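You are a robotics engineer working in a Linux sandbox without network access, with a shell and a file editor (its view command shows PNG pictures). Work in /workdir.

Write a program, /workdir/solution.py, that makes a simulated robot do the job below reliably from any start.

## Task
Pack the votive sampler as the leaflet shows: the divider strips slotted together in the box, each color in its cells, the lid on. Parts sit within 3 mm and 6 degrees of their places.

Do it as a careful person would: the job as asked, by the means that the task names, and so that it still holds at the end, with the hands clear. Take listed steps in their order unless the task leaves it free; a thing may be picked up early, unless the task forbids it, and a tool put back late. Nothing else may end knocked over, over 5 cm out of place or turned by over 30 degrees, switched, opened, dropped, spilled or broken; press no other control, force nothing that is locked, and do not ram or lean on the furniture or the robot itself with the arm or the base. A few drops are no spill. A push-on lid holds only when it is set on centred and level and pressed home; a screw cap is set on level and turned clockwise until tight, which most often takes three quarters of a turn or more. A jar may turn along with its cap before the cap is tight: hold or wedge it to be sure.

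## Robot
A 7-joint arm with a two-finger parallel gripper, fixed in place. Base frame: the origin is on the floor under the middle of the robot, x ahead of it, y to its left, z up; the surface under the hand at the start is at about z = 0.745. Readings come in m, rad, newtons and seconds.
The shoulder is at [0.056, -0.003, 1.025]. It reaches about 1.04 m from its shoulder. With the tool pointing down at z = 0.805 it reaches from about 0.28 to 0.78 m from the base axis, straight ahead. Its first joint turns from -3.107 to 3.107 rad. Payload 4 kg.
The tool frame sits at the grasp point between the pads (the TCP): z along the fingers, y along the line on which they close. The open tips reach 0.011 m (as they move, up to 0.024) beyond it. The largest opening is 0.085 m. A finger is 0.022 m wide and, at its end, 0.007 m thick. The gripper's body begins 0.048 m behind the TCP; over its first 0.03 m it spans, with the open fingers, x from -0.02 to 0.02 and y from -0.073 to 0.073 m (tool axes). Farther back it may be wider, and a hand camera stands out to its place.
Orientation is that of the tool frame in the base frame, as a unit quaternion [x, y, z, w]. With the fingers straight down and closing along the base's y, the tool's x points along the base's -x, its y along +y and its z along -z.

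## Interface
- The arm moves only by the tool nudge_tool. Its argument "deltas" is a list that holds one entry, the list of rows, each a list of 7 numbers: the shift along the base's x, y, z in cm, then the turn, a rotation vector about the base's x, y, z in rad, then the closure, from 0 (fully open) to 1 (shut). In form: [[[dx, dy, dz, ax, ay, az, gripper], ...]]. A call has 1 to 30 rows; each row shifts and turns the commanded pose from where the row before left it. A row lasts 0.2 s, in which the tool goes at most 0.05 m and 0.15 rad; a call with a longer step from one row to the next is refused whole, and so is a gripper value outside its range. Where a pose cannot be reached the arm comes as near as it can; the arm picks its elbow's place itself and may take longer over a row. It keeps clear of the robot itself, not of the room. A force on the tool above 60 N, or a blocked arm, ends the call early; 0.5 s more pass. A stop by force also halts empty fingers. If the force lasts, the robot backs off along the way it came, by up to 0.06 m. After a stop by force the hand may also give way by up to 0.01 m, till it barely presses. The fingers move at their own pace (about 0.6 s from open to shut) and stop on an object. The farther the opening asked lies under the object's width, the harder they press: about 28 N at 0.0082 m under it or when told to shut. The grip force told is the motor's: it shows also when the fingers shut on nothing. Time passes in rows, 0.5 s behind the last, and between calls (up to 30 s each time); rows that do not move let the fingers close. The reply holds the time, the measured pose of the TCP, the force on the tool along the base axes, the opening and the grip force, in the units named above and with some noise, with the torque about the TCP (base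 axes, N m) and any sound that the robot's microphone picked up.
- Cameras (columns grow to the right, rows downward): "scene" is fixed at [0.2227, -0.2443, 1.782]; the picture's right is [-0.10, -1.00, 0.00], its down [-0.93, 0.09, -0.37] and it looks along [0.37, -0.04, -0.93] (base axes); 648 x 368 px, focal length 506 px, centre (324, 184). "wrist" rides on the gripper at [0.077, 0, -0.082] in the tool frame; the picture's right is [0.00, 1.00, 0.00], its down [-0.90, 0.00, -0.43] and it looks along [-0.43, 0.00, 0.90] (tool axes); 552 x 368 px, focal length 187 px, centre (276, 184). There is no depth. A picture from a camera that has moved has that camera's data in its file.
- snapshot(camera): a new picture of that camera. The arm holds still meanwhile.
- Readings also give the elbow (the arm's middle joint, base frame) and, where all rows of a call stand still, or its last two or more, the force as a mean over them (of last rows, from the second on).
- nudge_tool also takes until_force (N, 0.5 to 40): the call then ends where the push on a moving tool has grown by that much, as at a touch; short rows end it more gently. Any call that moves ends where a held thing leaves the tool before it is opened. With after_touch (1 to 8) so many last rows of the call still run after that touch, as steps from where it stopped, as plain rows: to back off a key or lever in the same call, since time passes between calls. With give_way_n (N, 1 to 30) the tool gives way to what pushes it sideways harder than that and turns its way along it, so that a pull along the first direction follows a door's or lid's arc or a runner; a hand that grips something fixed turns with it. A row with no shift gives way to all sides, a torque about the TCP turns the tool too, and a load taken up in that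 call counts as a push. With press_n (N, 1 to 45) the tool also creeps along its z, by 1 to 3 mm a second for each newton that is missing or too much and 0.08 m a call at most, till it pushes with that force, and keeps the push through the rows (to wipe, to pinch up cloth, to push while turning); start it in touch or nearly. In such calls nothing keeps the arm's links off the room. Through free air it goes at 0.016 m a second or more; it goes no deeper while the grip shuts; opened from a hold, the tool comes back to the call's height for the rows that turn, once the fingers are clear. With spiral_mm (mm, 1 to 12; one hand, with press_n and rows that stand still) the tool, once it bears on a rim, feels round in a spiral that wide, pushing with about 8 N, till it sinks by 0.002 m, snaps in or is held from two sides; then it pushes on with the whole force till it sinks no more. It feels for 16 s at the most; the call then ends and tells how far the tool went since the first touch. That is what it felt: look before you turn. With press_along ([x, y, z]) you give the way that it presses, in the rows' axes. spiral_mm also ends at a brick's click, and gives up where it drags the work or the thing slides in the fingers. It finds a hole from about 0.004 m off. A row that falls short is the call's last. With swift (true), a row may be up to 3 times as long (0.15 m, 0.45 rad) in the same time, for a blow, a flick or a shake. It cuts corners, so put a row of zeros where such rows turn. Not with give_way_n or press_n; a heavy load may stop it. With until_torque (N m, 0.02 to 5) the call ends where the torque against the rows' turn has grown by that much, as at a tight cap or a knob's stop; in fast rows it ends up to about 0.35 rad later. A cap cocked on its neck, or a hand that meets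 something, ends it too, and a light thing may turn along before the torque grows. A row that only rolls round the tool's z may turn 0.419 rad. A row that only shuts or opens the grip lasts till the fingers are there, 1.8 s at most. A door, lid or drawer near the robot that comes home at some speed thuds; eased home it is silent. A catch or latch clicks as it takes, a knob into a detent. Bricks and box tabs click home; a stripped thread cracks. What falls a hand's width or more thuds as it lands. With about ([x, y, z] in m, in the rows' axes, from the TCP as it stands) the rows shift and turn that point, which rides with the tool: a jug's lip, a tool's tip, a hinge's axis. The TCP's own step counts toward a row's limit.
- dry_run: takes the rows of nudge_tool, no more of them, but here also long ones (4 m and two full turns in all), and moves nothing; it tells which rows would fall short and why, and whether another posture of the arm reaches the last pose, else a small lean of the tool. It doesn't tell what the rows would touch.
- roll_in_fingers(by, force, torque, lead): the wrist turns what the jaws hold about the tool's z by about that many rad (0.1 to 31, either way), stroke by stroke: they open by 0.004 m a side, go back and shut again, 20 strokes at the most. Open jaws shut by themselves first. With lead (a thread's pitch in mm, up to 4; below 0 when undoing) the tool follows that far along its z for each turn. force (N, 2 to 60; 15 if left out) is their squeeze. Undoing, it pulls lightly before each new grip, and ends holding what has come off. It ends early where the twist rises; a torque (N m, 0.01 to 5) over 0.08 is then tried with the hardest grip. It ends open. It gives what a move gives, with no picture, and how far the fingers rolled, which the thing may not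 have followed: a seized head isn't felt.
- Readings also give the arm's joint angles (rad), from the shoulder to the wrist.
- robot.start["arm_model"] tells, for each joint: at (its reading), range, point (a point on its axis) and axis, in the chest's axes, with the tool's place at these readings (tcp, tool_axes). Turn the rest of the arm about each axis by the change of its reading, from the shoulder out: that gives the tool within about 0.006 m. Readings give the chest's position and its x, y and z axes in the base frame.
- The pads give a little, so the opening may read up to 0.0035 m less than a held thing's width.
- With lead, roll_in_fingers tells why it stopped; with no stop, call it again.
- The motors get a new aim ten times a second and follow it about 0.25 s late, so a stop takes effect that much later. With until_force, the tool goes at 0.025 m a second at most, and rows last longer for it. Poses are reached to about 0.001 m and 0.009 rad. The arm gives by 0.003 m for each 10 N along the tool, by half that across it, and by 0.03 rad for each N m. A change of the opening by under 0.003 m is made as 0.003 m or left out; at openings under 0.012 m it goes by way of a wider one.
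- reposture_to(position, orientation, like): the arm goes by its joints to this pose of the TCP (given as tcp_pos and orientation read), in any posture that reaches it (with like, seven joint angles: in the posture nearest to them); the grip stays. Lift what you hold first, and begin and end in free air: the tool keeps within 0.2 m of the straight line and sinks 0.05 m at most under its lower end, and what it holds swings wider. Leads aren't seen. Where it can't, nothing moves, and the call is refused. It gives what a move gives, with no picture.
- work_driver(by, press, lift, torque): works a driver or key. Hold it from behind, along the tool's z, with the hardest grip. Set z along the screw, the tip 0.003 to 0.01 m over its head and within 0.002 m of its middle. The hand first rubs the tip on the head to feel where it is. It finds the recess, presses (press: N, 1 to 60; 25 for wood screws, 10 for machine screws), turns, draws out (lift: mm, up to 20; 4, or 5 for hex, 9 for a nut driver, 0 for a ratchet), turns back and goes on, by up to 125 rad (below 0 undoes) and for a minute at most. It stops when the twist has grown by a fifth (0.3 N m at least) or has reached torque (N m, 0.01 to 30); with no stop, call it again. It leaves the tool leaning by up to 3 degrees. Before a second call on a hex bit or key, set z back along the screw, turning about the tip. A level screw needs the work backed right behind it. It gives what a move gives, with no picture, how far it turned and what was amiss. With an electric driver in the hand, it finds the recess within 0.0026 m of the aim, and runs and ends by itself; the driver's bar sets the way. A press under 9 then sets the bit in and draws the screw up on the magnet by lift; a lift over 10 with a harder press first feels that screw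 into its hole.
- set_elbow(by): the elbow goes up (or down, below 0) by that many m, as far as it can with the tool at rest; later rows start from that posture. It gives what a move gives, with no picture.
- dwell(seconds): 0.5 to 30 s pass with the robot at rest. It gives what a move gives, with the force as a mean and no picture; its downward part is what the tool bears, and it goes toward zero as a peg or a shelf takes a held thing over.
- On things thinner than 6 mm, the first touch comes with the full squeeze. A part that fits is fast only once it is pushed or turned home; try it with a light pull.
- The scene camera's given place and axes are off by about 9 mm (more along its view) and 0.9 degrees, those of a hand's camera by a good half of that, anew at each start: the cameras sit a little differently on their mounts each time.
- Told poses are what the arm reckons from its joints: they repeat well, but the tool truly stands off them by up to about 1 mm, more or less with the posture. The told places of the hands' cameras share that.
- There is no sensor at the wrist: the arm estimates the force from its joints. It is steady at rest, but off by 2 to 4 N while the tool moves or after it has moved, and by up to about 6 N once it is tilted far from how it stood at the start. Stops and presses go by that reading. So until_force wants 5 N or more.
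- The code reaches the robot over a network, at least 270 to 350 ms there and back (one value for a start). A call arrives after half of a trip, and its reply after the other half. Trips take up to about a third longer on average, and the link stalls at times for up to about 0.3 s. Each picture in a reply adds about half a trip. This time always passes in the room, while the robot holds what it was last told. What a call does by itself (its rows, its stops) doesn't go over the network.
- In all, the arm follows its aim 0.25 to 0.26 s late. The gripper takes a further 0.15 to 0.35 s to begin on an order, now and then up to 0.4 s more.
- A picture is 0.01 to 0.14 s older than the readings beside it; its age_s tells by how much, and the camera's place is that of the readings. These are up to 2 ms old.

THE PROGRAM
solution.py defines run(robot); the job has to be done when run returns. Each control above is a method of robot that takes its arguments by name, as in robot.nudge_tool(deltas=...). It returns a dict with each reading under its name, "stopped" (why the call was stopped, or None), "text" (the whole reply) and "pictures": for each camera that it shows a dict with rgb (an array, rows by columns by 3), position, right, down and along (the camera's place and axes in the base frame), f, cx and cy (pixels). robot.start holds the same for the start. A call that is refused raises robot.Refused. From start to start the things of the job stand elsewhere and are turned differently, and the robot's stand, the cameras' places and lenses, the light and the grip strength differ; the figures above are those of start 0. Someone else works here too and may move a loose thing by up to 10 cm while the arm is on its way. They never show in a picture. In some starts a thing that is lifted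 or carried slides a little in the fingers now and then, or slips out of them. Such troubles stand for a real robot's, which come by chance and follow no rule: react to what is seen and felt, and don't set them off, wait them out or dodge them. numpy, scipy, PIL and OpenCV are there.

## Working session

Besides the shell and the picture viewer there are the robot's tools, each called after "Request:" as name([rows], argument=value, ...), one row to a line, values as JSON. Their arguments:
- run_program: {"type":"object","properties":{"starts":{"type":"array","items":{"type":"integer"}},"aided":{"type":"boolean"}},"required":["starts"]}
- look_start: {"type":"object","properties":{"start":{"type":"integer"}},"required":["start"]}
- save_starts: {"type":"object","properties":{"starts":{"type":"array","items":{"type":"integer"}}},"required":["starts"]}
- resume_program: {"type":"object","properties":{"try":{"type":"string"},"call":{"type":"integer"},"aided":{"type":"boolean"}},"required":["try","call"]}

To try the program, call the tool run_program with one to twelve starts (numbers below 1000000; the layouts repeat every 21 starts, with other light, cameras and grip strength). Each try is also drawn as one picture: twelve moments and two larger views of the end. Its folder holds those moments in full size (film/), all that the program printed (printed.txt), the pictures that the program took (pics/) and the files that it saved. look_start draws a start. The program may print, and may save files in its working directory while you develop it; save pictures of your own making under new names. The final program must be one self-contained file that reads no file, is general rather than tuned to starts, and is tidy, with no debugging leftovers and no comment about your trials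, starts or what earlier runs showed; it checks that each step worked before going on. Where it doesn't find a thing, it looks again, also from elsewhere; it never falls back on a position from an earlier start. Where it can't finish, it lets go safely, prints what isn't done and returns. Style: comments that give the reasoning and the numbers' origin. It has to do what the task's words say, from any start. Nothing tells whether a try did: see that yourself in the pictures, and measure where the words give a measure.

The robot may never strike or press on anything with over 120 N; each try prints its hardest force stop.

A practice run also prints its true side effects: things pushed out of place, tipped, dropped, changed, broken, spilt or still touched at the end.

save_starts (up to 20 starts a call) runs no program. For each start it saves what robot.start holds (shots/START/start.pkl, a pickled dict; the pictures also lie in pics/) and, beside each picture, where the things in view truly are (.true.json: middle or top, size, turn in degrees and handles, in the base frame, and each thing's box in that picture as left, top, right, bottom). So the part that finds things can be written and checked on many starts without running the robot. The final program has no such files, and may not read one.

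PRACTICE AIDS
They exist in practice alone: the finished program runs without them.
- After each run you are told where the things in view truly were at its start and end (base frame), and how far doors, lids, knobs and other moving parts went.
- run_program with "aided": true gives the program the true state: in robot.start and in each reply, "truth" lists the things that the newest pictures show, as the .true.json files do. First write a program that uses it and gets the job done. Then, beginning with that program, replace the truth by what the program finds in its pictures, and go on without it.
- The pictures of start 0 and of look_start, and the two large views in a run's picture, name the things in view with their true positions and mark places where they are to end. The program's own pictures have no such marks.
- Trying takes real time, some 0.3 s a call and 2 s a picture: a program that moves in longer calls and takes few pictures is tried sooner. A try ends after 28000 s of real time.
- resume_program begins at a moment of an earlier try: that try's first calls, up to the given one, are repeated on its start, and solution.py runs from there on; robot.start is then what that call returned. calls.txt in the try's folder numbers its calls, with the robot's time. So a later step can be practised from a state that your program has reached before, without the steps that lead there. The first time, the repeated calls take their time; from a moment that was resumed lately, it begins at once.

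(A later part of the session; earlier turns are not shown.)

```bash
cd /workdir && cat src/k_job*
```

```text
# ----------------------------------------------------------------- the job

CELLS = [(row, column) for row in range(3) for column in range(3)]
STRIP_TOP = FLOOR + STRIP_HIGH
SEATS = ([("brown", pose([x, 0, STRIP_TOP], turn("z", 90))) for x in (PITCH / 2, -PITCH / 2)]
         + [("white", pose([0, y, STRIP_TOP])) for y in (PITCH / 2, -PITCH / 2)])
CENTRED = 2.2 * MM              # of the 3 mm allowed, 0.8 mm is kept back for the error of the measurement


def need(condition, otherwise):
    if not condition:
        raise Retry(otherwise)


class Job:
    def __init__(self, robot):
        self.arm = Arm(robot)
        self.scene = None
        self.load = None            # while something is held: its points in the tool frame, as balls
        self.taken_at = None        # and the tool's pose and opening when it was taken
        self.seated = 0             # how many strips are in the box
        self.reviewed = False       # whether the full box has been looked over
        self.closed = False

    # ---- moving

    def travel(self, goal):
        """Go to a pose, round whatever is in the way."""
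        arm, shape = self.arm, hand_shape(round(self.arm.gap, 3))
        if self.load is None:
            arm.untwist(apply(self.scene.box, [-0.08, 0, 0.22]))
        way = find_way(self.scene, arm.aim, goal, shape if self.load is None else np.vstack([shape, self.load]))
        need(way, "no clear way was found")
        for T in way + [goal]:
            if misfit(arm.aim, T)[0] > MM or misfit(arm.aim, T)[1] > 1:
                arm.raise_elbow()
                arm.move(T, speed=0.22 if self.load is None else 0.15)
                self.check_hold()
                need(not arm.reply["stopped"], "the arm was stopped on its way")
        need(arm.settle(goal) if misfit(arm.tcp, goal)[0] > 0.7 * MM else True, "a pose was out of reach")

    def check_hold(self):
        if self.load is not None and self.arm.gap < 0.6 * self.taken_at[1]:
            self.load = None
            raise Retry("it slipped out of the fingers")

    def take(self, grasp, width, points):
        """Come down on a thing and grip it; `points` outline it in the base frame."""
        arm = self.arm
        need(arm.move(grasp, speed=0.05, touch=10), "the fingers met something")
        # The pads give, so the opening may read up to 3.5 mm less than the width.
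        need(max(width - 4 * MM, width / 2) < arm.grip(0) < width + 2.5 * MM, "the grip did not close on it")
        self.load = load_shape(apply(inv(arm.tcp), points))
        self.taken_at = (arm.tcp, arm.gap)

    def lift(self, height):
        self.arm.move(shifted(self.arm.aim, height * UP), speed=0.06)
        self.check_hold()

    def lower(self, goal, touch):
        """Let the load down until it is at the goal or bears on something; tells how much too high it is."""
        self.arm.move(goal, speed=0.05, touch=touch)
        self.check_hold()
        return self.arm.tcp[2, 3] - goal[2, 3]

    def release(self, gap):
        self.arm.grip(gap)
        self.load = None
        self.lift(40 * MM)

    # ---- looking

    def look_at(self, target, offsets):
        """A view of a point, between the open fingers, from the first of the offsets that the camera can take."""
        self.arm.grip(FULL_GAP)
        obstacles = self.scene.obstacles()
        for offset in np.asarray(offsets):
            eye = target + offset
            poses = [camera_at(eye, outward(eye) + swing, tilt)
                     for swing in range(-90, 91, 30) for tilt in range(-15, 60, 10)]
            # The clearest part of the picture lies 17 degrees from the fingers' direction.
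            off_axis = [np.degrees(np.arccos(unit(-offset) @ T[:3, :3] @ turn("y", -17)[:, 2])) for T in poses]
            for k in np.argsort([angle + 0.5 * awkwardness(T) for angle, T in zip(off_axis, poses)]):
                if off_axis[k] < 25 and reachable(poses[k]) and clearance(poses[k], hand_shape(FULL_GAP), obstacles) > 12 * MM:
                    self.travel(poses[k])
                    return self.arm.look()
        raise Retry("there was no place to look from")

    def overview(self, box, spots):
        """Views from high over these spots of the box's frame. Shut fingers hide the least."""
        self.arm.grip(0)
        for x, y in spots:
            goals = (pose(apply(box, [x, y, 0.19]), hand(0, tilt)) for tilt in (25, 40, 10))
            goal = next(filter(reachable, goals), None)
            if goal is not None:
                (self.arm.move if self.scene is None else self.travel)(goal)
                yield self.arm.look()

    def start(self, again):
        """Find the box, and calibrate the camera on it from all round. At a second
        attempt a doubtful find will do, as the calibration fits nothing else."""
        arm = self.arm
        # The arm may be handed over in any posture; this pose is well above all that is on the table.
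        with suppress(arm.robot.Refused):
            arm.reposture(pose([0.5, -0.1, RIM_Z + 0.23], hand(0, 25)))
        for view in self.overview(pose([0.56, 0, RIM_Z + 0.04]), [(-0.06, y) for y in (-0.1, -0.3, 0.1)]):
            balance(view)
            score, box = first_sight(view)
            if score > (0.3 if again else 0.6):
                break
        else:
            raise Retry("the box was not found")
        views = list(self.overview(box, [(-0.06, 0), (-0.06, -0.3), (-0.06, 0.25)]))
        # From straight above, no outer wall is taken for the rim.
        _, box = first_sight(views[0])
        away, close = outward(box[:3, 3]), []
        above = camera_at(box[:3, 3] + [-0.03, 0, 0.2], away, 20)
        arm.move(above)
        arm.grip(FULL_GAP)
        for swing, tilt in ((0, 25), (100, 25), (100, 0), (0, 0), (-100, 0), (-100, 25)):
            eye = box[:3, 3] + 0.152 * UP + turn("z", away + swing)[:, 0] * (-0.03 if tilt else 0.03)
            arm.raise_elbow()
            arm.move(camera_at(eye, away + swing, tilt))
            close.append(arm.look())
        arm.move(above)
        box = calibrate(close + views, box)
        need(box is not None, "the camera could not be calibrated")
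        self.scene = Scene(views, box)
        for view in views:
            self.take_in(view)
        if not self.all_found():
            self.survey()
        # Each strip stands in a pair of blocks, 20 by 14 by 8 mm, that will stay behind.
        self.scene.rack = [cuboid(T @ pose([x, 0, 4 * MM - STRIP_HIGH]), np.array([10, 7, 4]) * MM)
                           for _, T in self.scene.strips for x in (-60 * MM, 60 * MM)]

    def take_in(self, view):
        """Note all that an overview shows."""
        scene = self.scene
        scene.notice(view)
        lid = find_lid(view, scene.site)
        scene.lid = scene.lid if lid is None else lid
        for colour, T in find_strips(view, scene.box) if self.seated < len(SEATS) else []:
            scene.strips = [old for old in scene.strips if misfit(old[1], T)[0] > 15 * MM] + [(colour, T)]

    def all_found(self):
        scene = self.scene
        return (len(scene.votives) + len(scene.packed) >= len(CELLS) and scene.lid is not None
                and len(scene.strips) + self.seated >= len(SEATS))

    def survey(self, thorough=False):
        """Look over the table again from three places, and from more if `thorough` or while anything is missing."""
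        scene, arm = self.scene, self.arm
        arm.move(at_height(arm.aim, max(arm.aim[2, 3], scene.box[2, 3] + 0.12)))
        spots = [(-0.06, 0), (-0.06, -0.3), (-0.06, 0.25),
                 (-0.2, 0.2), (-0.2, 0.42), (0.03, 0.35), (0.03, -0.15), (-0.2, -0.3), (-0.2, -0.05)]
        scene.strips = []
        for k, view in enumerate(self.overview(scene.box, spots)):
            if k == 0:
                self.track_box(view)
            self.take_in(view)
            if k >= 2 and not thorough and self.all_found():
                break

    def track_box(self, view):
        """Follow the box, which is loose; tells whether it is where it was, give or take a nudge."""
        scene = self.scene
        box, share = fit([view], scene.box, box_marks, LEVEL, (5, 3, 2, 2))
        if share < 0.6:
            score, rough = spot_box(view, scene.box[:3, 3], 0.15)
            if score < 0.25:
                return False
            yaw = bearing(scene.box[:3, 0]) + wrap(bearing(rough[:3, 0]) - bearing(scene.box[:3, 0]), 90)
            box, share = fit([view], pose([*rough[:2, 3], scene.box[2, 3]], turn("z", yaw)), box_marks, LEVEL, (10, 5, 2, 2))
            if share < 0.75:
                return False
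        for votive in scene.packed.values():
            votive.pose = box @ inv(scene.box) @ votive.pose
        shift, scene.box = misfit(scene.box, box)[0], box
        return shift < 8 * MM

    # ---- strips

    def place_strip(self, colour, seat):
        arm, scene = self.arm, self.scene
        choice = [T for c, T in scene.strips if c == colour]
        need(choice, f"no {colour} strip was found")
        held = self.take_strip(min(choice, key=lambda T: misfit(T, scene.box)[0]))

        def tool(T):
            return scene.box @ T @ inv(held)

        for _ in range(4):
            # Over the mat, the end under the camera shows best. It may have slid in the fingers.
            self.travel(tool(seat @ pose([18 * MM, 0, 30 * MM - FLOOR])))
            view = arm.look()
            if not self.track_box(view):
                self.survey()
                continue
            held = held @ pose([strip_end(view, arm.tcp @ held, 1, 8 * MM) or 0, 0, 0])
            # The bevels on its corners, the slots and the guides catch it from 2 mm off.
            arm.settle(tool(seat @ pose([0, 0, 28 * MM - FLOOR])))
            high = self.lower(tool(shifted(seat, -4 * MM * UP)), touch=10) - 4 * MM
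            # If it has slid down, it is home with the hand higher; its far end tells.
            if high < 2.5 * MM or strip_end(arm.look(), scene.box @ seat, -1, 1.5 * MM) is not None:
                break
            held = self.level_strip(held)
        else:
            raise Retry("the strip does not go in")
        self.release(15 * MM)
        need(self.strip_sits(colour, seat), f"the {colour} strip does not sit in its place")

    def strip_sits(self, colour, seat):
        """Look at a strip's place from aslant, where standing too high shows as a shift to the side."""
        scene = self.scene
        place = scene.box @ seat
        offsets = sorted((apply(place, [-0.02, y, 0.15]) - place[:3, 3] for y in (-0.06, 0.06)), key=lambda offset: offset[0])
        view = self.look_at(place[:3, 3], offsets + [(-0.05, 0.05, 0.17)])
        self.track_box(view)
        place = scene.box @ seat
        seen, share = fit([view], place, partial(divider_marks, colour), (0, 5 * MM, 0, 0, 0, 0.05), (3, 2), place[:3, :3])
        return share > 0.6 and misfit(seen, place)[0] < 2 * MM and misfit(seen, place)[1] < 2

    def take_strip(self, strip):
        """Take a standing strip; tells its pose in the hand."""
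        arm, scene = self.arm, self.scene
        view = self.look_at(strip[:3, 3], [(-0.02, 0, 0.17), (-0.06, 0, 0.17)])
        scene.notice(view)
        found, share = fit([view], strip, strip_marks, LEVEL, (5, 3, 2))
        need(share > 0.45, "the strip was moved")
        found = pose(found[:3, 3], turn("z", wrap(bearing(found[:3, 0]), 180)))
        plan = plan_strip(found, scene.obstacles(strip))
        need(plan, "the strip cannot be gripped")
        grasp, gap = plan
        arm.grip(gap)
        self.travel(shifted(grasp, HOVER))
        self.take(grasp, STRIP_THICK, apply(found, [(x, 0, -STRIP_HIGH) for x in np.linspace(-1, 1, 15) * STRIP_HALF]))
        scene.strips = [other for other in scene.strips if other[1] is not strip]
        # The pads turn it into their plane.
        held = pose((inv(arm.tcp) @ found)[:3, 3] * [1, 0, 1], hand(0, hand_angles(arm.tcp)[1]).T)
        self.lift(20 * MM)
        return held

    def level_strip(self, held):
        """Press the held strip on the rim, across a corner of the box: that sets it
        level in the fingers and tells its height there."""
        arm, box = self.arm, self.scene.box
        arm.move(at_height(arm.aim, (box @ pose([0, 0, 50 * MM]) @ inv(held))[2, 3]), speed=0.05)
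        across = box @ pose([-28 * MM, 28 * MM, STRIP_HIGH], turn("z", 45))
        self.travel(shifted(across, 25 * MM * UP) @ inv(held))
        self.lower(shifted(across, -12 * MM * UP) @ inv(held), touch=12)
        held = inv(arm.tcp) @ at_height(arm.tcp @ held, across[2, 3])
        self.lift(25 * MM)
        return held

    # ---- votives

    def fill(self, cell):
        """Bring a votive of the cell's colour into it, or else to a free spot from where it can go there."""
        scene, colour = self.scene, LEAFLET[cell[0]][cell[1]]
        # A votive that has fallen into the box is in the way and is dealt with first.
        choice = ([v for v in scene.votives if scene.in_box(v.middle)]
                  or [v for v in scene.votives if v.colour == colour])
        need(choice, f"no {colour} votive was found")
        # A far votive needs a tilted hand, for which there is most room early on.
        choice.sort(key=lambda v: (plan_into_cell(scene, v, cell) is None, v.lying, -np.linalg.norm(v.middle - SHOULDER)))
        votive = self.inspect(choice[0])
        direct = plan_into_cell(scene, votive, cell) if votive.colour == colour else None
        # One that is just off the middle of its cell is left alone if the fingers find no room.
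        if not self.accept(votive, CENTRED if direct else 3 * MM):
            transfer = direct or plan_aside(scene, votive)
            neighbours = [v for v in scene.votives if 0 < np.linalg.norm(v.middle - votive.middle) < 4 * R_TOP]
            if neighbours and not transfer:
                votive = self.inspect(min(neighbours, key=lambda v: np.linalg.norm(v.middle - votive.middle)))
                transfer = plan_aside(scene, votive)
            need(transfer, f"a {votive.colour} votive cannot be gripped")
            self.accept(self.carry(votive, transfer, cell if direct else None), CENTRED)

    def accept(self, votive, within):
        """Count a votive as packed if it stands in a cell of its colour, this near to the middle."""
        scene = self.scene
        for cell in CELLS:
            off = votive.middle - scene.cell_pose(cell)[:3, 3]
            if (LEAFLET[cell[0]][cell[1]] == votive.colour and np.hypot(*off[:2]) < within
                    and abs(off[2]) < 4 * MM and lean(votive.pose[:3, 2]) < 5):
                scene.votives = [v for v in scene.votives if v is not votive]
                scene.packed[cell] = votive
                return True
        return False

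    def inspect(self, rough):
        """Measure a votive in two close views, and see which end has the wick."""
        scene = self.scene
        back = turn("z", outward(rough.middle))
        first = self.look_at(rough.middle, [back @ [x, 0, 0.17] for x in (-0.02, -0.06, 0.03, -0.1, -0.14)])
        if scene.in_box(rough.middle):
            self.track_box(first)
        scene.notice(first)
        near = [v for v in scene.votives if v.colour == rough.colour and np.linalg.norm(v.middle - rough.middle) < 30 * MM]
        need(near, "the votive was moved")
        rough = near[0]
        if rough.lying:
            # The hand looks most easily toward the robot, so the far end is tried first.
            ends = sorted((side * unit(rough.pose[:3, 2] * [1, 1, 0]) for side in (1, -1)), key=lambda d: -d @ back[:, 0])
            offsets = [far * turn("z", aside) @ end + high * UP
                       for aside in (0, 25, -25, 45, -45) for far, high in ((0.12, 0.13), (0.11, 0.16)) for end in ends]
        else:
            offsets = [back @ [x, y, 0.16] for x in (-0.03, -0.08, 0.02, -0.13) for y in (0.06, -0.06)]
        second = self.look_at(rough.middle, offsets)
        votive, share = fit_votive([first, second], rough.colour, rough.middle, scene.rests_at(rough.middle))
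        need(share > 0.55, "the votive was moved")
        scene.votives = [v for v in scene.votives if v is not rough] + [votive]
        return votive

    def carry(self, votive, transfer, cell):
        """Take a votive to the transfer's goal, which may be a cell; tells where it then is."""
        arm, scene = self.arm, self.scene
        self.approach(transfer, votive.pose, votive.marks, "the votive was moved")
        width = width_in(inv(transfer.held))
        self.take(transfer.grasp, width, apply(votive.pose, VOTIVE))
        held = inv(arm.tcp) @ transfer.grasp @ transfer.held
        scene.votives = [v for v in scene.votives if v is not votive]
        self.lift(45 * MM if votive.in_cell else 15 * MM)
        goal, above = transfer.goal, (25 * MM - FLOOR if cell else 30 * MM) * UP
        self.travel(shifted(goal, above) @ inv(held))
        for _ in range(3):
            view, box = arm.look(), scene.box
            if cell:
                need(self.track_box(view), "the box was moved")
                goal = scene.box @ inv(box) @ goal
            before, held = held, self.votive_in_hand(view, votive.colour, held)
            if misfit(before, held)[0] < 5 * MM and misfit(before, held)[1] < 4:
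                break
            arm.settle(shifted(goal, above) @ inv(held))
        tool = shifted(goal, -(5 if cell else 3) * MM * UP) @ inv(held)
        if cell:
            tips = apply(tool, hand_shape(width)[:, :3])[:, 2].min()
            tool = shifted(tool, max(0, scene.box[2, 3] + 1.5 * MM - tips) * UP)
        arm.settle(at_height(tool, arm.aim[2, 3] - 8 * MM))
        high = self.lower(tool, touch=7)
        need(high < 9 * MM or not cell, "the votive met something on its way down")
        self.release(width + RELEASE_PLAY)
        arm.grip(FULL_GAP)
        view = arm.look()
        if cell:
            self.track_box(view)
            goal = scene.cell_pose(cell)
        placed = Votive(votive.colour, goal, in_cell=cell is not None)
        placed.pose, share = fit([view], goal, placed.marks, (10 * MM, 10 * MM, 0, 0, 0, 0.2 * placed.lying), (6, 3, 2))
        need(share > 0.55, "the votive did not stay where it was put")
        scene.votives.append(placed)
        return placed

    def approach(self, transfer, T, marks, otherwise):
        """Hover over a grasp and take a last look, as things may be moved while the arm is on its way."""
        self.arm.grip(transfer.gap)
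        self.travel(shifted(transfer.grasp, HOVER))
        seen, share = fit([self.arm.look()], T, marks, (5 * MM, 5 * MM, 0, 0, 0, 0), (5, 3, 2))
        need(share > 0.5 and misfit(seen, T)[0] < 3 * MM, otherwise)

    def votive_in_hand(self, view, colour, held):
        """Where a held votive has slid to. One view hardly tells a swing between the
        pads from a shift, so a swing is believed only where it fits clearly better."""
        tcp, marks = self.arm.tcp, Votive(colour, None).marks
        fits = [fit([view], tcp @ held, marks, (2 * MM, MM, 12 * MM, 0, swing, 0), (18, 10, 5, 3, 2), tcp[:3, :3])
                for swing in (0, 0.15)]
        seen, share = fits[int(fits[1][1] > fits[0][1] + 0.1)]
        need(share > 0.5, "the votive is not seen in the hand")
        return inv(tcp) @ seen

    def check_votives(self):
        """Look at all the packed votives once more: a later one may have nudged an earlier."""
        scene = self.scene
        views = [self.look_at(scene.box[:3, 3], [(x, y, 0.19) for x in (-0.01, -0.05)]) for y in (0.03, -0.03)]
        self.track_box(views[1])
        packed, scene.packed = scene.packed, {}
        for votive in packed.values():
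            votive.pose, share = fit(views, votive.pose, votive.marks, (5 * MM, 5 * MM, 0, 0, 0, 0), (4, 2, 2))
            if share < 0.5 or not self.accept(votive, CENTRED):
                scene.votives.append(votive)
        self.reviewed = True

    # ---- lid

    def close_box(self):
        arm, scene = self.arm, self.scene
        if self.measure_lid():
            return
        transfer = plan_lid(scene)
        need(transfer, "the lid cannot be gripped")
        self.approach(transfer, scene.lid, lid_marks, "the lid was moved")
        self.take(transfer.grasp, 2 * KNOB_R, apply(scene.lid, SKIRT))
        self.lift(70 * MM if scene.in_box(scene.lid[:3, 3], LID_HALF) else 15 * MM)
        held, goal, scene.lid = transfer.held, transfer.goal, None
        # Its skirt clears the wicks from 56 mm over its seat, and meets the rim at 30 mm.
        self.travel(shifted(goal, 70 * MM * UP) @ inv(held))
        for height in (70 * MM, 40 * MM):
            arm.settle(shifted(goal, height * UP) @ inv(held))
            seen, share = fit([arm.look()], arm.tcp @ held, lid_marks, (6 * MM, 3 * MM, 10 * MM, 0.05, 0.15, 0.05),
                              (16, 8, 4, 2, 2), arm.tcp[:3, :3])
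            need(share > 0.6, "the lid is not seen in the hand")
            held = inv(arm.tcp) @ seen
        arm.settle(shifted(goal, 35 * MM * UP) @ inv(held))
        home = shifted(goal, -10 * MM * UP) @ inv(held)
        need(self.lower(home, touch=10) < 25 * MM, "the lid does not go over the rim")
        self.lower(home, touch=20)
        self.release(40 * MM)
        scene.lid = goal
        need(self.measure_lid(), "the lid does not sit on the box")

    def measure_lid(self):
        """Measure the lid in two close views; tells whether it is on the box as it should be."""
        scene = self.scene
        need(scene.lid is not None, "the lid was not found")
        back = turn("z", outward(scene.lid[:3, 3]))
        views = [self.look_at(scene.lid[:3, 3], [back @ [x, y, 0.19] for x in (-0.03, -0.07, -0.11, -0.15)]) for y in (0.04, -0.04)]
        lid = find_lid(views[1], scene.site)
        need(lid is not None, "the lid was moved")
        scene.lid, share = fit(views, lid, lid_marks, LOOSE, (3, 2, 2))
        need(share > 0.6, "the lid was moved")
        # Only over the rim can it sink this low here. It may have drawn the loose box along by the rim's chamfer.
        off = inv(scene.box @ pose(LID_SEAT)) @ scene.lid
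        self.closed = np.hypot(*off[:2, 3]) < 10 * MM and abs(off[2, 3]) < 2.5 * MM and lean(off[:3, 2]) < 2
        return self.closed

    # ---- the whole

    def let_go(self):
        """Put back what is held, or else set it down where it is, and get clear."""
        arm = self.arm
        with suppress(Retry):
            if self.load is not None:
                self.travel(shifted(self.taken_at[0], HOVER))
        with suppress(Retry):
            if self.load is not None:
                # A tapered votive can also be squeezed upward in the fingers.
                self.lower(at_height(arm.aim, self.taken_at[0][2, 3] - 30 * MM), touch=7)
        self.release(min(arm.gap + 10 * MM, FULL_GAP))

    def step(self, again):
        """Do the next thing on the leaflet; `again` if the last attempt at it failed."""
        if self.scene is None:
            self.start(again)
        elif self.seated < len(SEATS):
            if not (again and self.strip_sits(*SEATS[self.seated])):
                self.place_strip(*SEATS[self.seated])
            self.seated += 1
        elif len(self.scene.packed) < len(CELLS):
            self.fill(next(cell for cell in CELLS if cell not in self.scene.packed))
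        elif not self.reviewed:
            self.check_votives()
        else:
            self.close_box()

    def pack(self):
        """Work through the leaflet; tells what stood in the way, if anything."""
        failures, trouble = 0, "the steps kept undoing each other"
        for _ in range(50):
            try:
                if failures and self.scene is not None:
                    self.survey(thorough=failures > 1)
                self.step(again=failures > 0)
                failures = 0
            except (Retry, self.arm.robot.Refused) as why:
                failures, trouble = failures + 1, why
                self.let_go()
            if self.closed or failures > 5:
                break
        self.lift(60 * MM)
        return trouble


def run(robot):
    job = Job(robot)
    trouble = job.pack()
    if job.closed:
        print("The sampler is packed.")
    else:
        votives = len(job.scene.packed) if job.scene else 0
        print(f"Not done, as {trouble}: {len(SEATS) - job.seated} strips, "
              f"{len(CELLS) - votives} votives and the lid are not in their places.")
```

```bash
cd /workdir && ls runs | tr '\n' ' ' && cat dev_tail.py dev_drop.py dev_land.py dbuild.sh devlib.py lands.py ed.py
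```

```text
002_start1 003_start0 004_start0 005_start1 005_start13 005_start16 005_start5 005_start7 005_start9 006_start0 007_start0 008_start0 008_start1 008_start2 008_start3 009_start4 009_start5 009_start6 009_start7 009_start8 009_start9 010_start10 010_start5 010_start6 010_start7 010_start8 010_start9 011_start9 012_start10 012_start11 012_start12 012_start13 012_start14 012_start9 013_start13 014_start12 014_start13 014_start15 014_start16 014_start17 014_start18 014_start19 015_start16 016_start16 017_start14 017_start16 017_start17 017_start20 017_start3 017_start9 018_start20 018_start21 018_start22 018_start23 018_start25 018_start26 018_start27 018_start28 019_start113 019_start114 019_start115 019_start116 019_start117 019_start118 019_start119 019_start120 019_start121 019_start122 019_start123 019_start124 023_start1001 023_start1047 023_start1056 023_start116 023_start18 023_start7 024_start1001 024_start1002 024_start1004 024_start1007 024_start1013 024_start116 025_start1001 025_start1002 025_start1004 025_start1007 025_start116 
# ---- dev hooks
import pickle as _pk, sys as _sys, traceback as _tb, time as _tm
import warnings;warnings.filterwarnings('ignore',message='Gimbal')
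np.set_printoptions(precision=4, suppress=True, linewidth=250)
_L=[];_f=[None];_depth=[0]
def _w(*a):
    if _f[0] is None:_f[0]=open('dev.log','w')
    print('  '*_depth[0]+' '.join(map(str,a)),file=_f[0],flush=True)
def _s(x):
    if isinstance(x,np.ndarray) and x.shape==(4,4):
        if x[2,2]<-0.3: return 'H[%.1f %.1f %.1f|%.1f %.1f %.1f]'%(*x[:3,3]*1e3,*hand_angles(x))
        return 'T[%.1f %.1f %.1f|%.1f %.1f %.1f]'%(*x[:3,3]*1e3,*Rotation.from_matrix(x[:3,:3]).as_euler('ZYX',degrees=True))
    if isinstance(x,(float,np.floating)):return '%.4g'%x
    if isinstance(x,(list,tuple)):return '('+','.join(_s(k) for k in x[:12])+')'
    if isinstance(x,View):return 'v%d'%getattr(x,'n',-1)
    if isinstance(x,(Arm,Job)):return ''
    if hasattr(x,'colour') and hasattr(x,'pose'):return x.colour+_s(x.pose)
    if isinstance(x,Transfer):return 'grasp'+_s(x.grasp)+' gap %.0f to'%(x.gap*1e3)+_s(x.goal@inv(x.held))
    if isinstance(x,Site):return ''
    if callable(x):return getattr(x,'__name__','f')
    return ' '.join(str(x).split())[:90]
class _R:
    def __init__(s,r):s.r=r;s.start=r.start;s.Refused=r.Refused;s.n=0;_R.me=s
    def __getattr__(s,k):
        def f(**a):
            s.n+=1;o=getattr(s.r,k)(**a);s.last=o
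            if k!='snapshot':
                T=pose(o['tcp_pos'],Rotation.from_quat(o['orientation']).as_matrix())
                snd=[l for l in o['text'].splitlines() if any(w in l.lower() for w in ('sound','heard','thud','click'))]
                _w('#%d'%s.n,k[:5],len(a['deltas'][0]) if 'deltas' in a else '',a.get('until_force',''),'t=%.1f'%o['time'],_s(T),'F',np.round(o['wrist_force'],1),'M',np.round(o['wrist_torque'],2),'gap %.1f'%(o['finger_gap']*1e3),o['gripper_force'],'J',np.degrees(o['joint angles']).round().astype(int).tolist(),'STOP '+str(o['stopped']) if o['stopped'] else '',*snd)
            return o
        return f
_QUIET=('all_found','check_hold','overview','lift','track_box','take_in','look_at','travel','release','accept','step','pack','approach','votive_in_hand')
_look=Arm.look
def _lk(s):
    v=_look(s);o=s.robot.last;c=dict(o['pictures']['wrist']);v.n=len(_L)
    c['rgb']=cv2.imencode('.png',np.asarray(c['rgb'],np.uint8))[1].tobytes()
    c.update(tag=_sys._getframe(1).f_code.co_name,tcp=s.tcp,gap=s.gap,truth=o.get('truth'),call=s.robot.n,mount=s.camera.mount,gains=s.camera.gains);_L.append(c)
    _w('#%d'%s.robot.n,'look v%d'%v.n,c['tag']);return v
Arm.look=_lk
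def _wrap(f,pre):
    def g(*a,**k):
        if not pre and _sys._getframe(1).f_code.co_name in('find_votives','fit_votive','find_strips','find_lid'):return f(*a,**k)
        if pre:_w('>',f.__name__,*map(_s,a),*['%s=%s'%(n,_s(x)) for n,x in k.items()]);_depth[0]+=1
        try:o=f(*a,**k)
        except BaseException as e:
            _w('!',f.__name__,repr(e));(print(f.__name__,_R.me.n,e) if _depth[0]==1 else 0);raise
        finally:_depth[0]-=pre
        if o is not None or not pre:_w('<',f.__name__,*([] if pre else map(_s,a[:3])),'=',_s(o))
        return o
    g.__name__=f.__name__
    return g
for _n in 'calibrate first_sight find_strips find_lid fit_votive strip_end fit'.split():
    if _n in globals():globals()[_n]=_wrap(globals()[_n],0)
for _c in Job.__mro__[:-1]:
    for _n,_g in list(vars(_c).items()):
        if callable(_g) and _n[0]!='_' and _n not in globals().get('_QUIET',()):setattr(_c,_n,_wrap(_g,1))
_mv=Arm.move
def _move(s,*w,**k):
    _w('move',_s(w[-1]));return _mv(s,*w,**k)
Arm.move=_move
_run=run
def run(robot):
    try:_run(_R(robot))
    except BaseException:
        _w(_tb.format_exc());print(_tb.format_exc()[-600:])
    finally:_pk.dump(_L,open('log.pkl','wb'))

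# ---- dev: drop things on purpose
DROP = {0.003: _PS, 0.042: _PV, 0.047: _PV, 0.022: _PL}
class _Drop:
    def __init__(s,r):
        s.r=r;s.left=None;s.count={};_Drop.me=s
        s.rng=np.random.default_rng(int(abs(r.start['tcp_pos'][0])*1e4)+int(abs(r.start['tcp_pos'][1])*1e4)+_SEED)
    def __getattr__(s,k):return getattr(s.r,k)
    def nudge_tool(s,deltas,**k):
        rows=deltas[0]
        if rows[0][6]<1:s.left=None
        if s.left is None or len(rows)<s.left:
            if s.left is not None:s.left-=len(rows)
            return s.r.nudge_tool(deltas=deltas,**k)
        n,s.left=s.left,None
        o=s.r.nudge_tool(deltas=[rows[:n]],**k)
        _w('DROP');print('drop',s.w,'at',s.r.n)
        s.r.nudge_tool(deltas=[[[0]*6+[1-(o['finger_gap']+.004)/.085]]*3])
        o=dict(s.r.nudge_tool(deltas=[[[0]*6+[1]]*2]));o['stopped']='slip';return o
_take0=Job.take
def _take(s,g,w,p):
    _take0(s,g,w,p);d=_Drop.me;w=round(w,3)
    if d.rng.random()<DROP[w] and d.count.get(w,0)<_MAX:
        d.count[w]=d.count.get(w,0)+1;d.left=int(d.rng.integers(2,{.003:23,.022:32}.get(w,30)));d.w=w
_take.__name__='take';Job.take=_take
_run0=run
def run(robot):_run0(_Drop(robot))
def _pack(s):
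    s.start(False)
    for colour,seat in SEATS:
        try:s.place_strip(colour,seat)
        except Retry as e:
            s.let_go()
            s.look_at(apply(s.scene.box,[0,-0.06,0]),[(-0.03,0,0.2),(-0.06,0,0.2)])
        s.seated+=1
    s.closed=True
Job.pack=_pack
#!/bin/bash
# dbuild.sh PS PV PL MAX SEED [extra]
cd /workdir; (cat src/*.py; echo "_PS,_PV,_PL,_MAX,_SEED=$1,$2,$3,$4,$5"; cat $6 dev_drop.py dev_tail.py) > solution.py; python -m py_compile solution.py && wc -l solution.py
import pickle,glob,sys,time
exec(''.join(open(f).read() for f in sorted(glob.glob('/workdir/src/*.py'))))
np.set_printoptions(precision=4,suppress=True,linewidth=200)
def load(path):
    L=pickle.load(open(path,'rb'));cam=Camera();V=[]
    for c in L:
        if 'rgb' not in c: continue
        if isinstance(c['rgb'],bytes): c['rgb']=cv2.imdecode(np.frombuffer(c['rgb'],np.uint8),1)
        v=View(c,c['tcp'],c['gap'],cam);v.tag=c['tag'];v.truth=c.get('truth');v.info=c;V.append(v)
    return cam,V
def calibrated(s):
    cam,V=load(f'runs/005_start{s}/log.pkl')
    balance(cam,V[:1]);b=spot_box(V[0]);B=[v for v in V if v.tag=='box']
    b=calibrate(B+V[:3],b)
    for v in V:v.cache.clear()
    return cam,V,b
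def save(name,ims,cols):
    H=max(i.shape[0] for i in ims);W=max(i.shape[1] for i in ims)
    ims=[cv2.copyMakeBorder(np.clip(i,0,255).astype(np.uint8),0,H-i.shape[0],0,W-i.shape[1],0) for i in ims]
    while len(ims)%cols: ims.append(np.zeros_like(ims[0]))
    cv2.imwrite(name,np.vstack([np.hstack(ims[i:i+cols]) for i in range(0,len(ims),cols)])[:,:,::-1])
def draw(view,T,marks,zoom=3,crop=None,im=None):
    if im is None: im=cv2.resize(np.clip(view.rgb*1.3,0,255).astype(np.uint8),None,fx=zoom,fy=zoom,interpolation=cv2.INTER_CUBIC)
    P=[]
    for m in marks:
        e=m.errors(T)
        for p,q,k in zip(m.found,view.project(apply(T,m.points)),e):
            cv2.circle(im,tuple(((p+.5)*zoom*16).astype(int)),16,(255,255,0) if abs(k)<1 else (255,0,0),-1,shift=4);P.append(q)
            cv2.circle(im,tuple(((q+.5)*zoom*16).astype(int)),8,(0,0,255),-1,shift=4)
    if crop:
        c=(np.mean(P,0) if P else view.project(T[:3,3]))*zoom
        im=cv2.getRectSubPix(im,(crop,crop),tuple(np.round(c)))
    return im
def loadrun(path):
    cam,V=load(glob.glob(path+'*/log.pkl')[0] if not path.endswith('pkl') else path)
    cam.mount=V[-1].info['mount'];cam.gains=V[-1].info['gains']
    return cam,V
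def tr(v,name): return [t for t in v.truth if name in t['name']]
from devlib import *
ims=[]
for run in sorted(glob.glob('runs/'+sys.argv[1]+'_*')):
    cam,V=loadrun(run+'/log.pkl');L=open(run+'/dev.log').read().split('\n')
    import re
    for i,l in enumerate(L):
        if l.strip()=='DROP':
            n=next((int(re.search(r'look v(\d+)',m)[1]) for m in L[i:] if 'look v' in m and 'look_at' in m),None)
            if n is None:continue
            v=V[n];b=[t for t in v.truth if 'sampler box' in t['name']]
            c=np.array(b[0]['centre'])+[0,-.06,0] if b else v.on_level(v.centre,.78)
            g=floor_grid(c,.16,.001)[::-1,::-1];im=np.uint8(np.clip(v.from_above(v.rgb,g,.78)*1.25,0,255)).copy()
            cv2.putText(im,'%s v%d'%(run.split('start')[1],n),(3,14),0,.5,(255,255,0));ims.append(im)
save('pics/a.png',ims,5)
def sub(f,a,b,n=1):
    f='/workdir/src/'+f
    s=open(f).read(); assert s.count(a)==n,(f,a,s.count(a)); open(f,'w').write(s.replace(a,b))
def cut(f,a,b,new):
    f='/workdir/src/'+f
    s=open(f).read(); assert s.count(a)==1,(f,a,s.count(a)); i=s.index(a); j=s.index(b,i) if b else len(s)
    open(f,'w').write(s[:i]+new+s[j:])
```

```bash
cd /workdir && python lands.py 024 && cp pics/a.png pics/b.png && python lands.py 023 && python -c "
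import cv2;print(cv2.imread('pics/a.png').shape,cv2.imread('pics/b.png').shape)"
```

```text
  File "/workdir/lands.py", line 4, in <module>
    cam,V=loadrun(run+'/log.pkl');L=open(run+'/dev.log').read().split('\n')
          ~~~~~~~^^^^^^^^^^^^^^^^
  File "/workdir/devlib.py", line 35, in loadrun
    cam,V=load(glob.glob(path+'*/log.pkl')[0] if not path.endswith('pkl') else path)
          ~~~~^^^^^^^^^^^^^^^^^^^^^^^^^^^^^^^^^^^^^^^^^^^^^^^^^^^^^^^^^^^^^^^^^^^^^^
  File "/workdir/devlib.py", line 5, in load
    L=pickle.load(open(path,'rb'));cam=Camera();V=[]
                  ~~~~^^^^^^^^^^^
FileNotFoundError: [Errno 2] No such file or directory: 'runs/023_start1001/log.pkl'
```

View /workdir/pics/b.png

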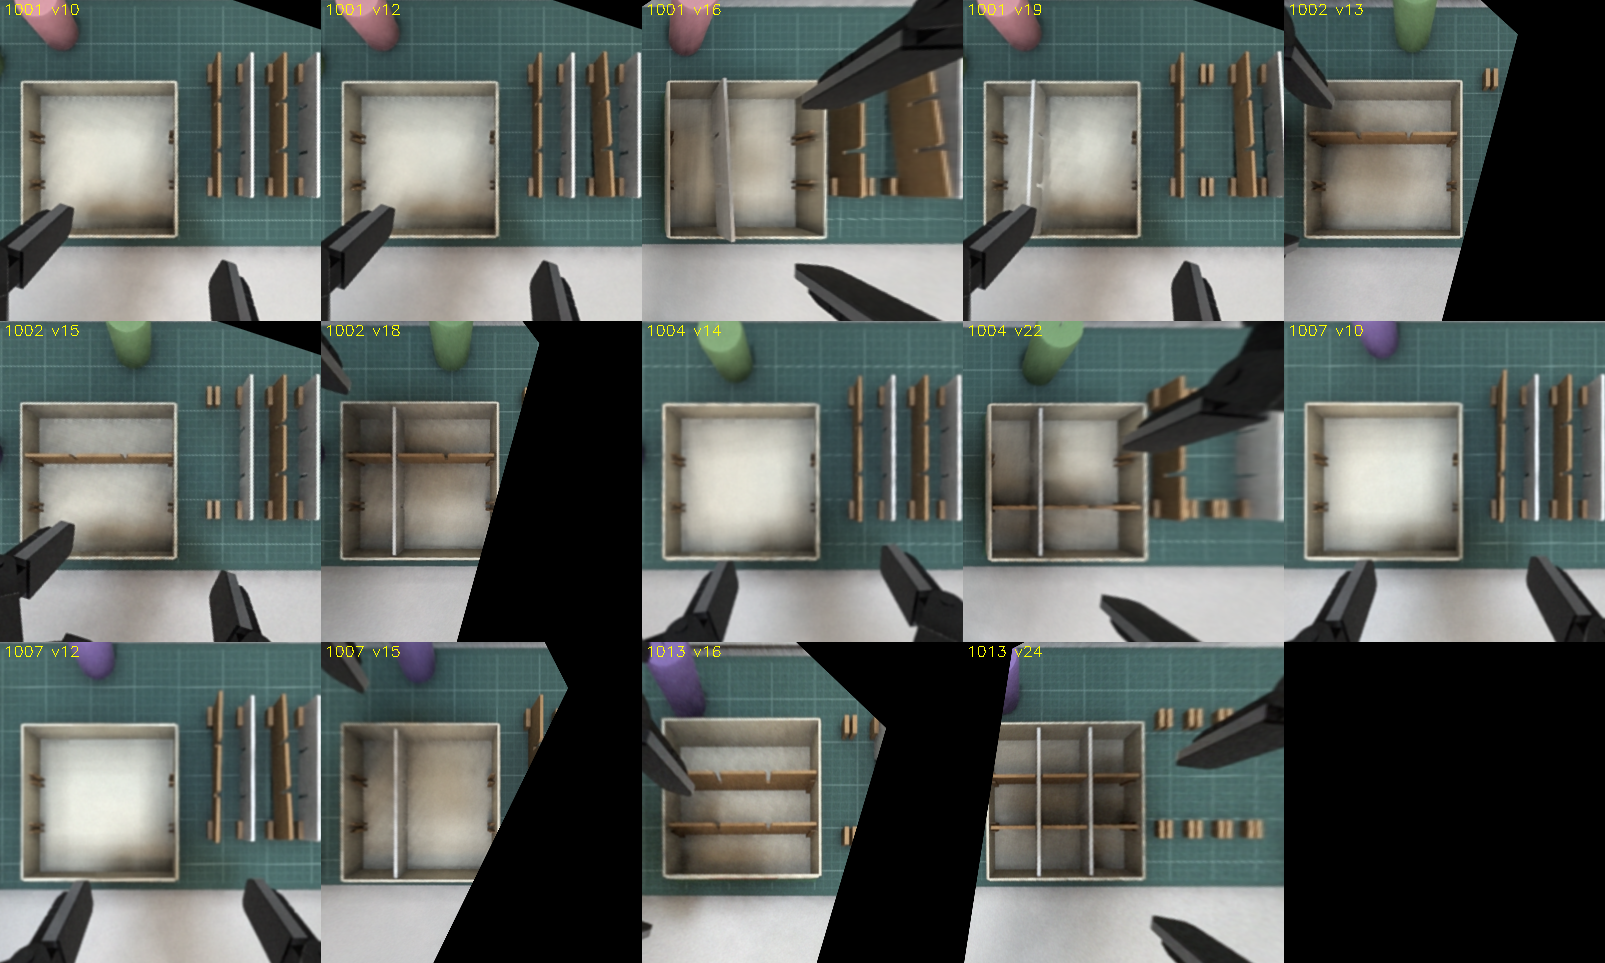

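```bash
cd /workdir && sed -i "s#^    cam,V=loadrun(run+'/log.pkl')#    if not glob.glob(run+'/log.pkl'):continue\n    cam,V=loadrun(run+'/log.pkl')#" lands.py && python lands.py 023; ls runs/023_*; du -sh runs; df -h /workdir | tail -1; cat slipouts.py; python slipouts.py '01' | tail -40
```

```text
runs/023_start1001:
calls.txt
film
film.png
pics
printed.txt
solution.py

runs/023_start1047:
calls.txt
film
film.png
pics
printed.txt
solution.py

runs/023_start1056:
calls.txt
film
film.png
pics
printed.txt
solution.py

runs/023_start116:
calls.txt
film
film.png
pics
printed.txt
solution.py

runs/023_start18:
calls.txt
film
film.png
pics
printed.txt
solution.py

runs/023_start7:
calls.txt
film
film.png
pics
printed.txt
solution.py
3.6G	runs
/dev/vda        252G  5.2G   77G   7% /
import glob,re,sys
for run in sorted(glob.glob('runs/'+sys.argv[1]+'_*')):
    try:L=open(run+'/dev.log').read().split('\n')
    except Exception:continue
    out=[];n=0;hold=None
    for l in L:
        m=re.search(r'> take +H\[.*?\] ([\d.]+)',l)
        if m:w=float(m[1]);hold=[w,0,None,0];n+=1;continue
        m=re.search(r'#(\d+) nudge (\d+).*t=([\d.]+) H\[(.*?)\|.*gap ([\d.]+) ([\d.]+)',l)
        if m and hold:
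            hold[1]+=1;g=float(m[5]);p=[float(x) for x in m[4].split()]
            if hold[1]==2:hold[2]=g;hold[3]=(p,float(m[3]))
            elif hold[1]>2:
                if g<.6*hold[2]:out.append('%s@%s(n%d c%d dz%.0f dxy%.0f dt%.1f)'%({.003:'STRIP',.042:'vot',.022:'lid'}[hold[0]],m[1],n,hold[1]-2,p[2]-hold[3][0][2],((p[0]-hold[3][0][0])**2+(p[1]-hold[3][0][1])**2)**.5,float(m[3])-hold[3][1]));hold=None
                elif g>hold[2]+3:hold=None
    print(run[5:],n,*out)Traceback (most recent call last):
  File "/workdir/lands.py", line 15, in <module>
    save('pics/a.png',ims,5)
    ~~~~^^^^^^^^^^^^^^^^^^^^
  File "/workdir/devlib.py", line 18, in save
    H=max(i.shape[0] for i in ims);W=max(i.shape[1] for i in ims)
ValueError: max() iterable argument is empty
```

View /workdir/pics/a.png

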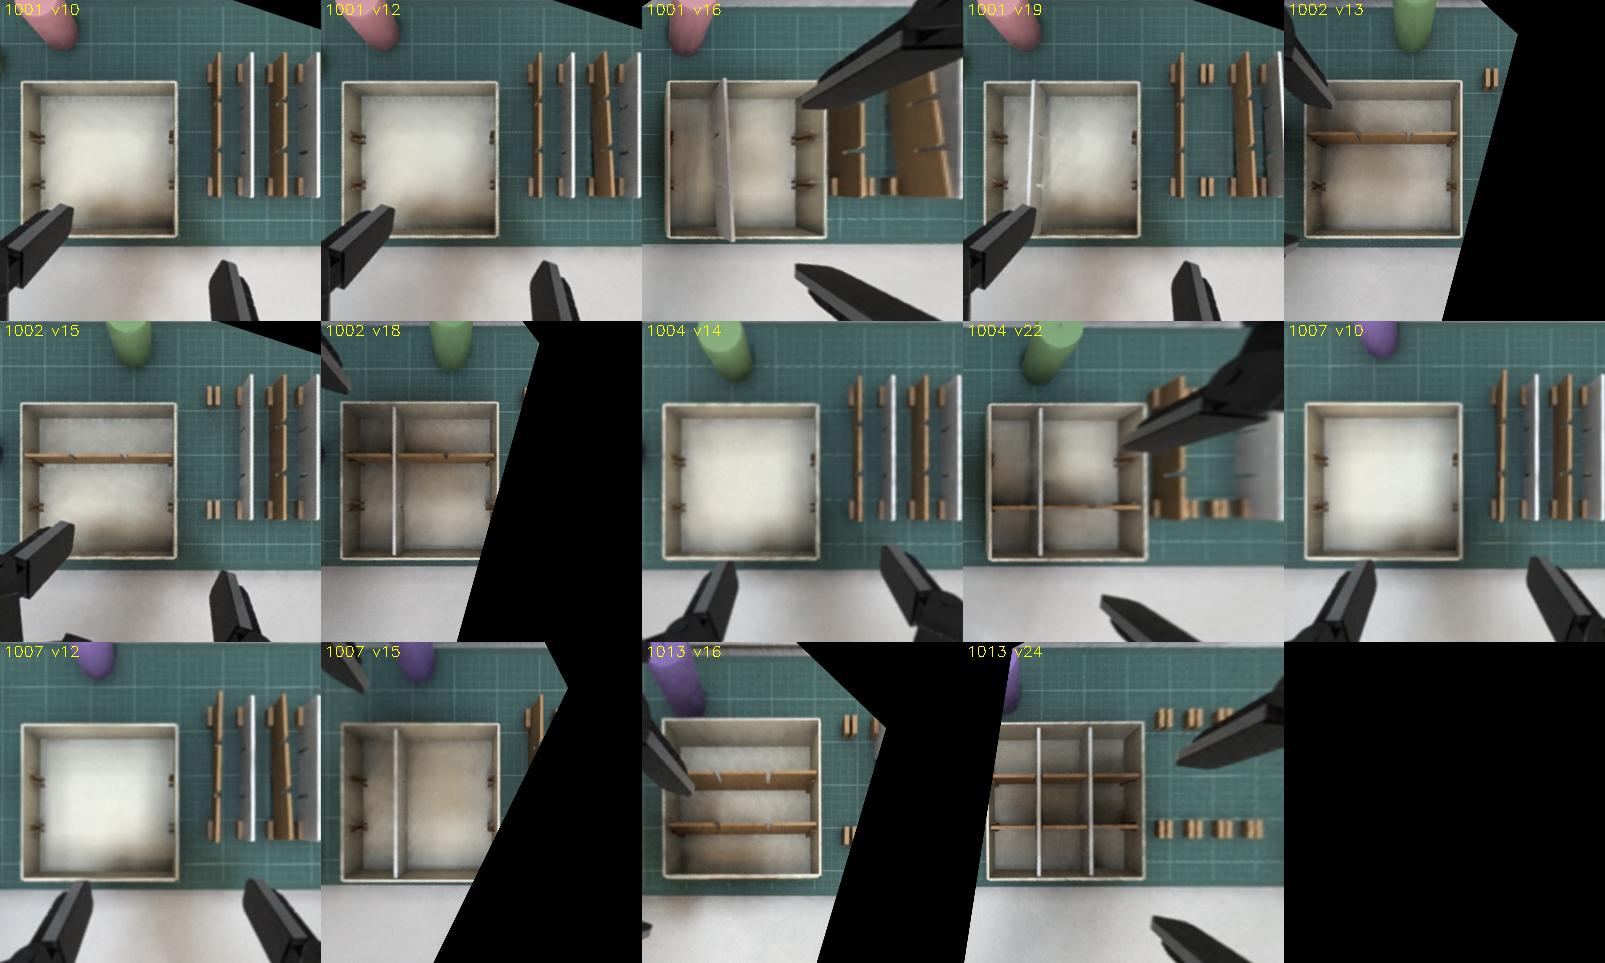

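```bash
cd /workdir && python lands.py 025; python slipouts.py '01?' | grep -E "@" 
```

```text
010_start9 17 vot@299(n11 c7 dz55 dxy5 dt17.7)
012_start10 17 lid@491(n16 c3 dz90 dxy264 dt6.3)
014_start17 14 vot@419(n13 c3 dz103 dxy190 dt6.6)
014_start18 16 vot@363(n12 c4 dz36 dxy1 dt8.5)
017_start14 17 vot@187(n7 c2 dz90 dxy1 dt3.9)
017_start16 21 STRIP@88(n3 c1 dz25 dxy2 dt1.3) vot@418(n15 c2 dz90 dxy0 dt3.9) vot@451(n16 c6 dz4 dxy87 dt12.5)
017_start9 20 vot@367(n14 c4 dz45 dxy57 dt8.1)
019_start114 12 vot@319(n12 c3 dz90 dxy228 dt6.7)
019_start119 16 STRIP@118(n4 c7 dz44 dxy196 dt12.9)
019_start121 2 STRIP@34(n1 c2 dz80 dxy1 dt3.7)
```

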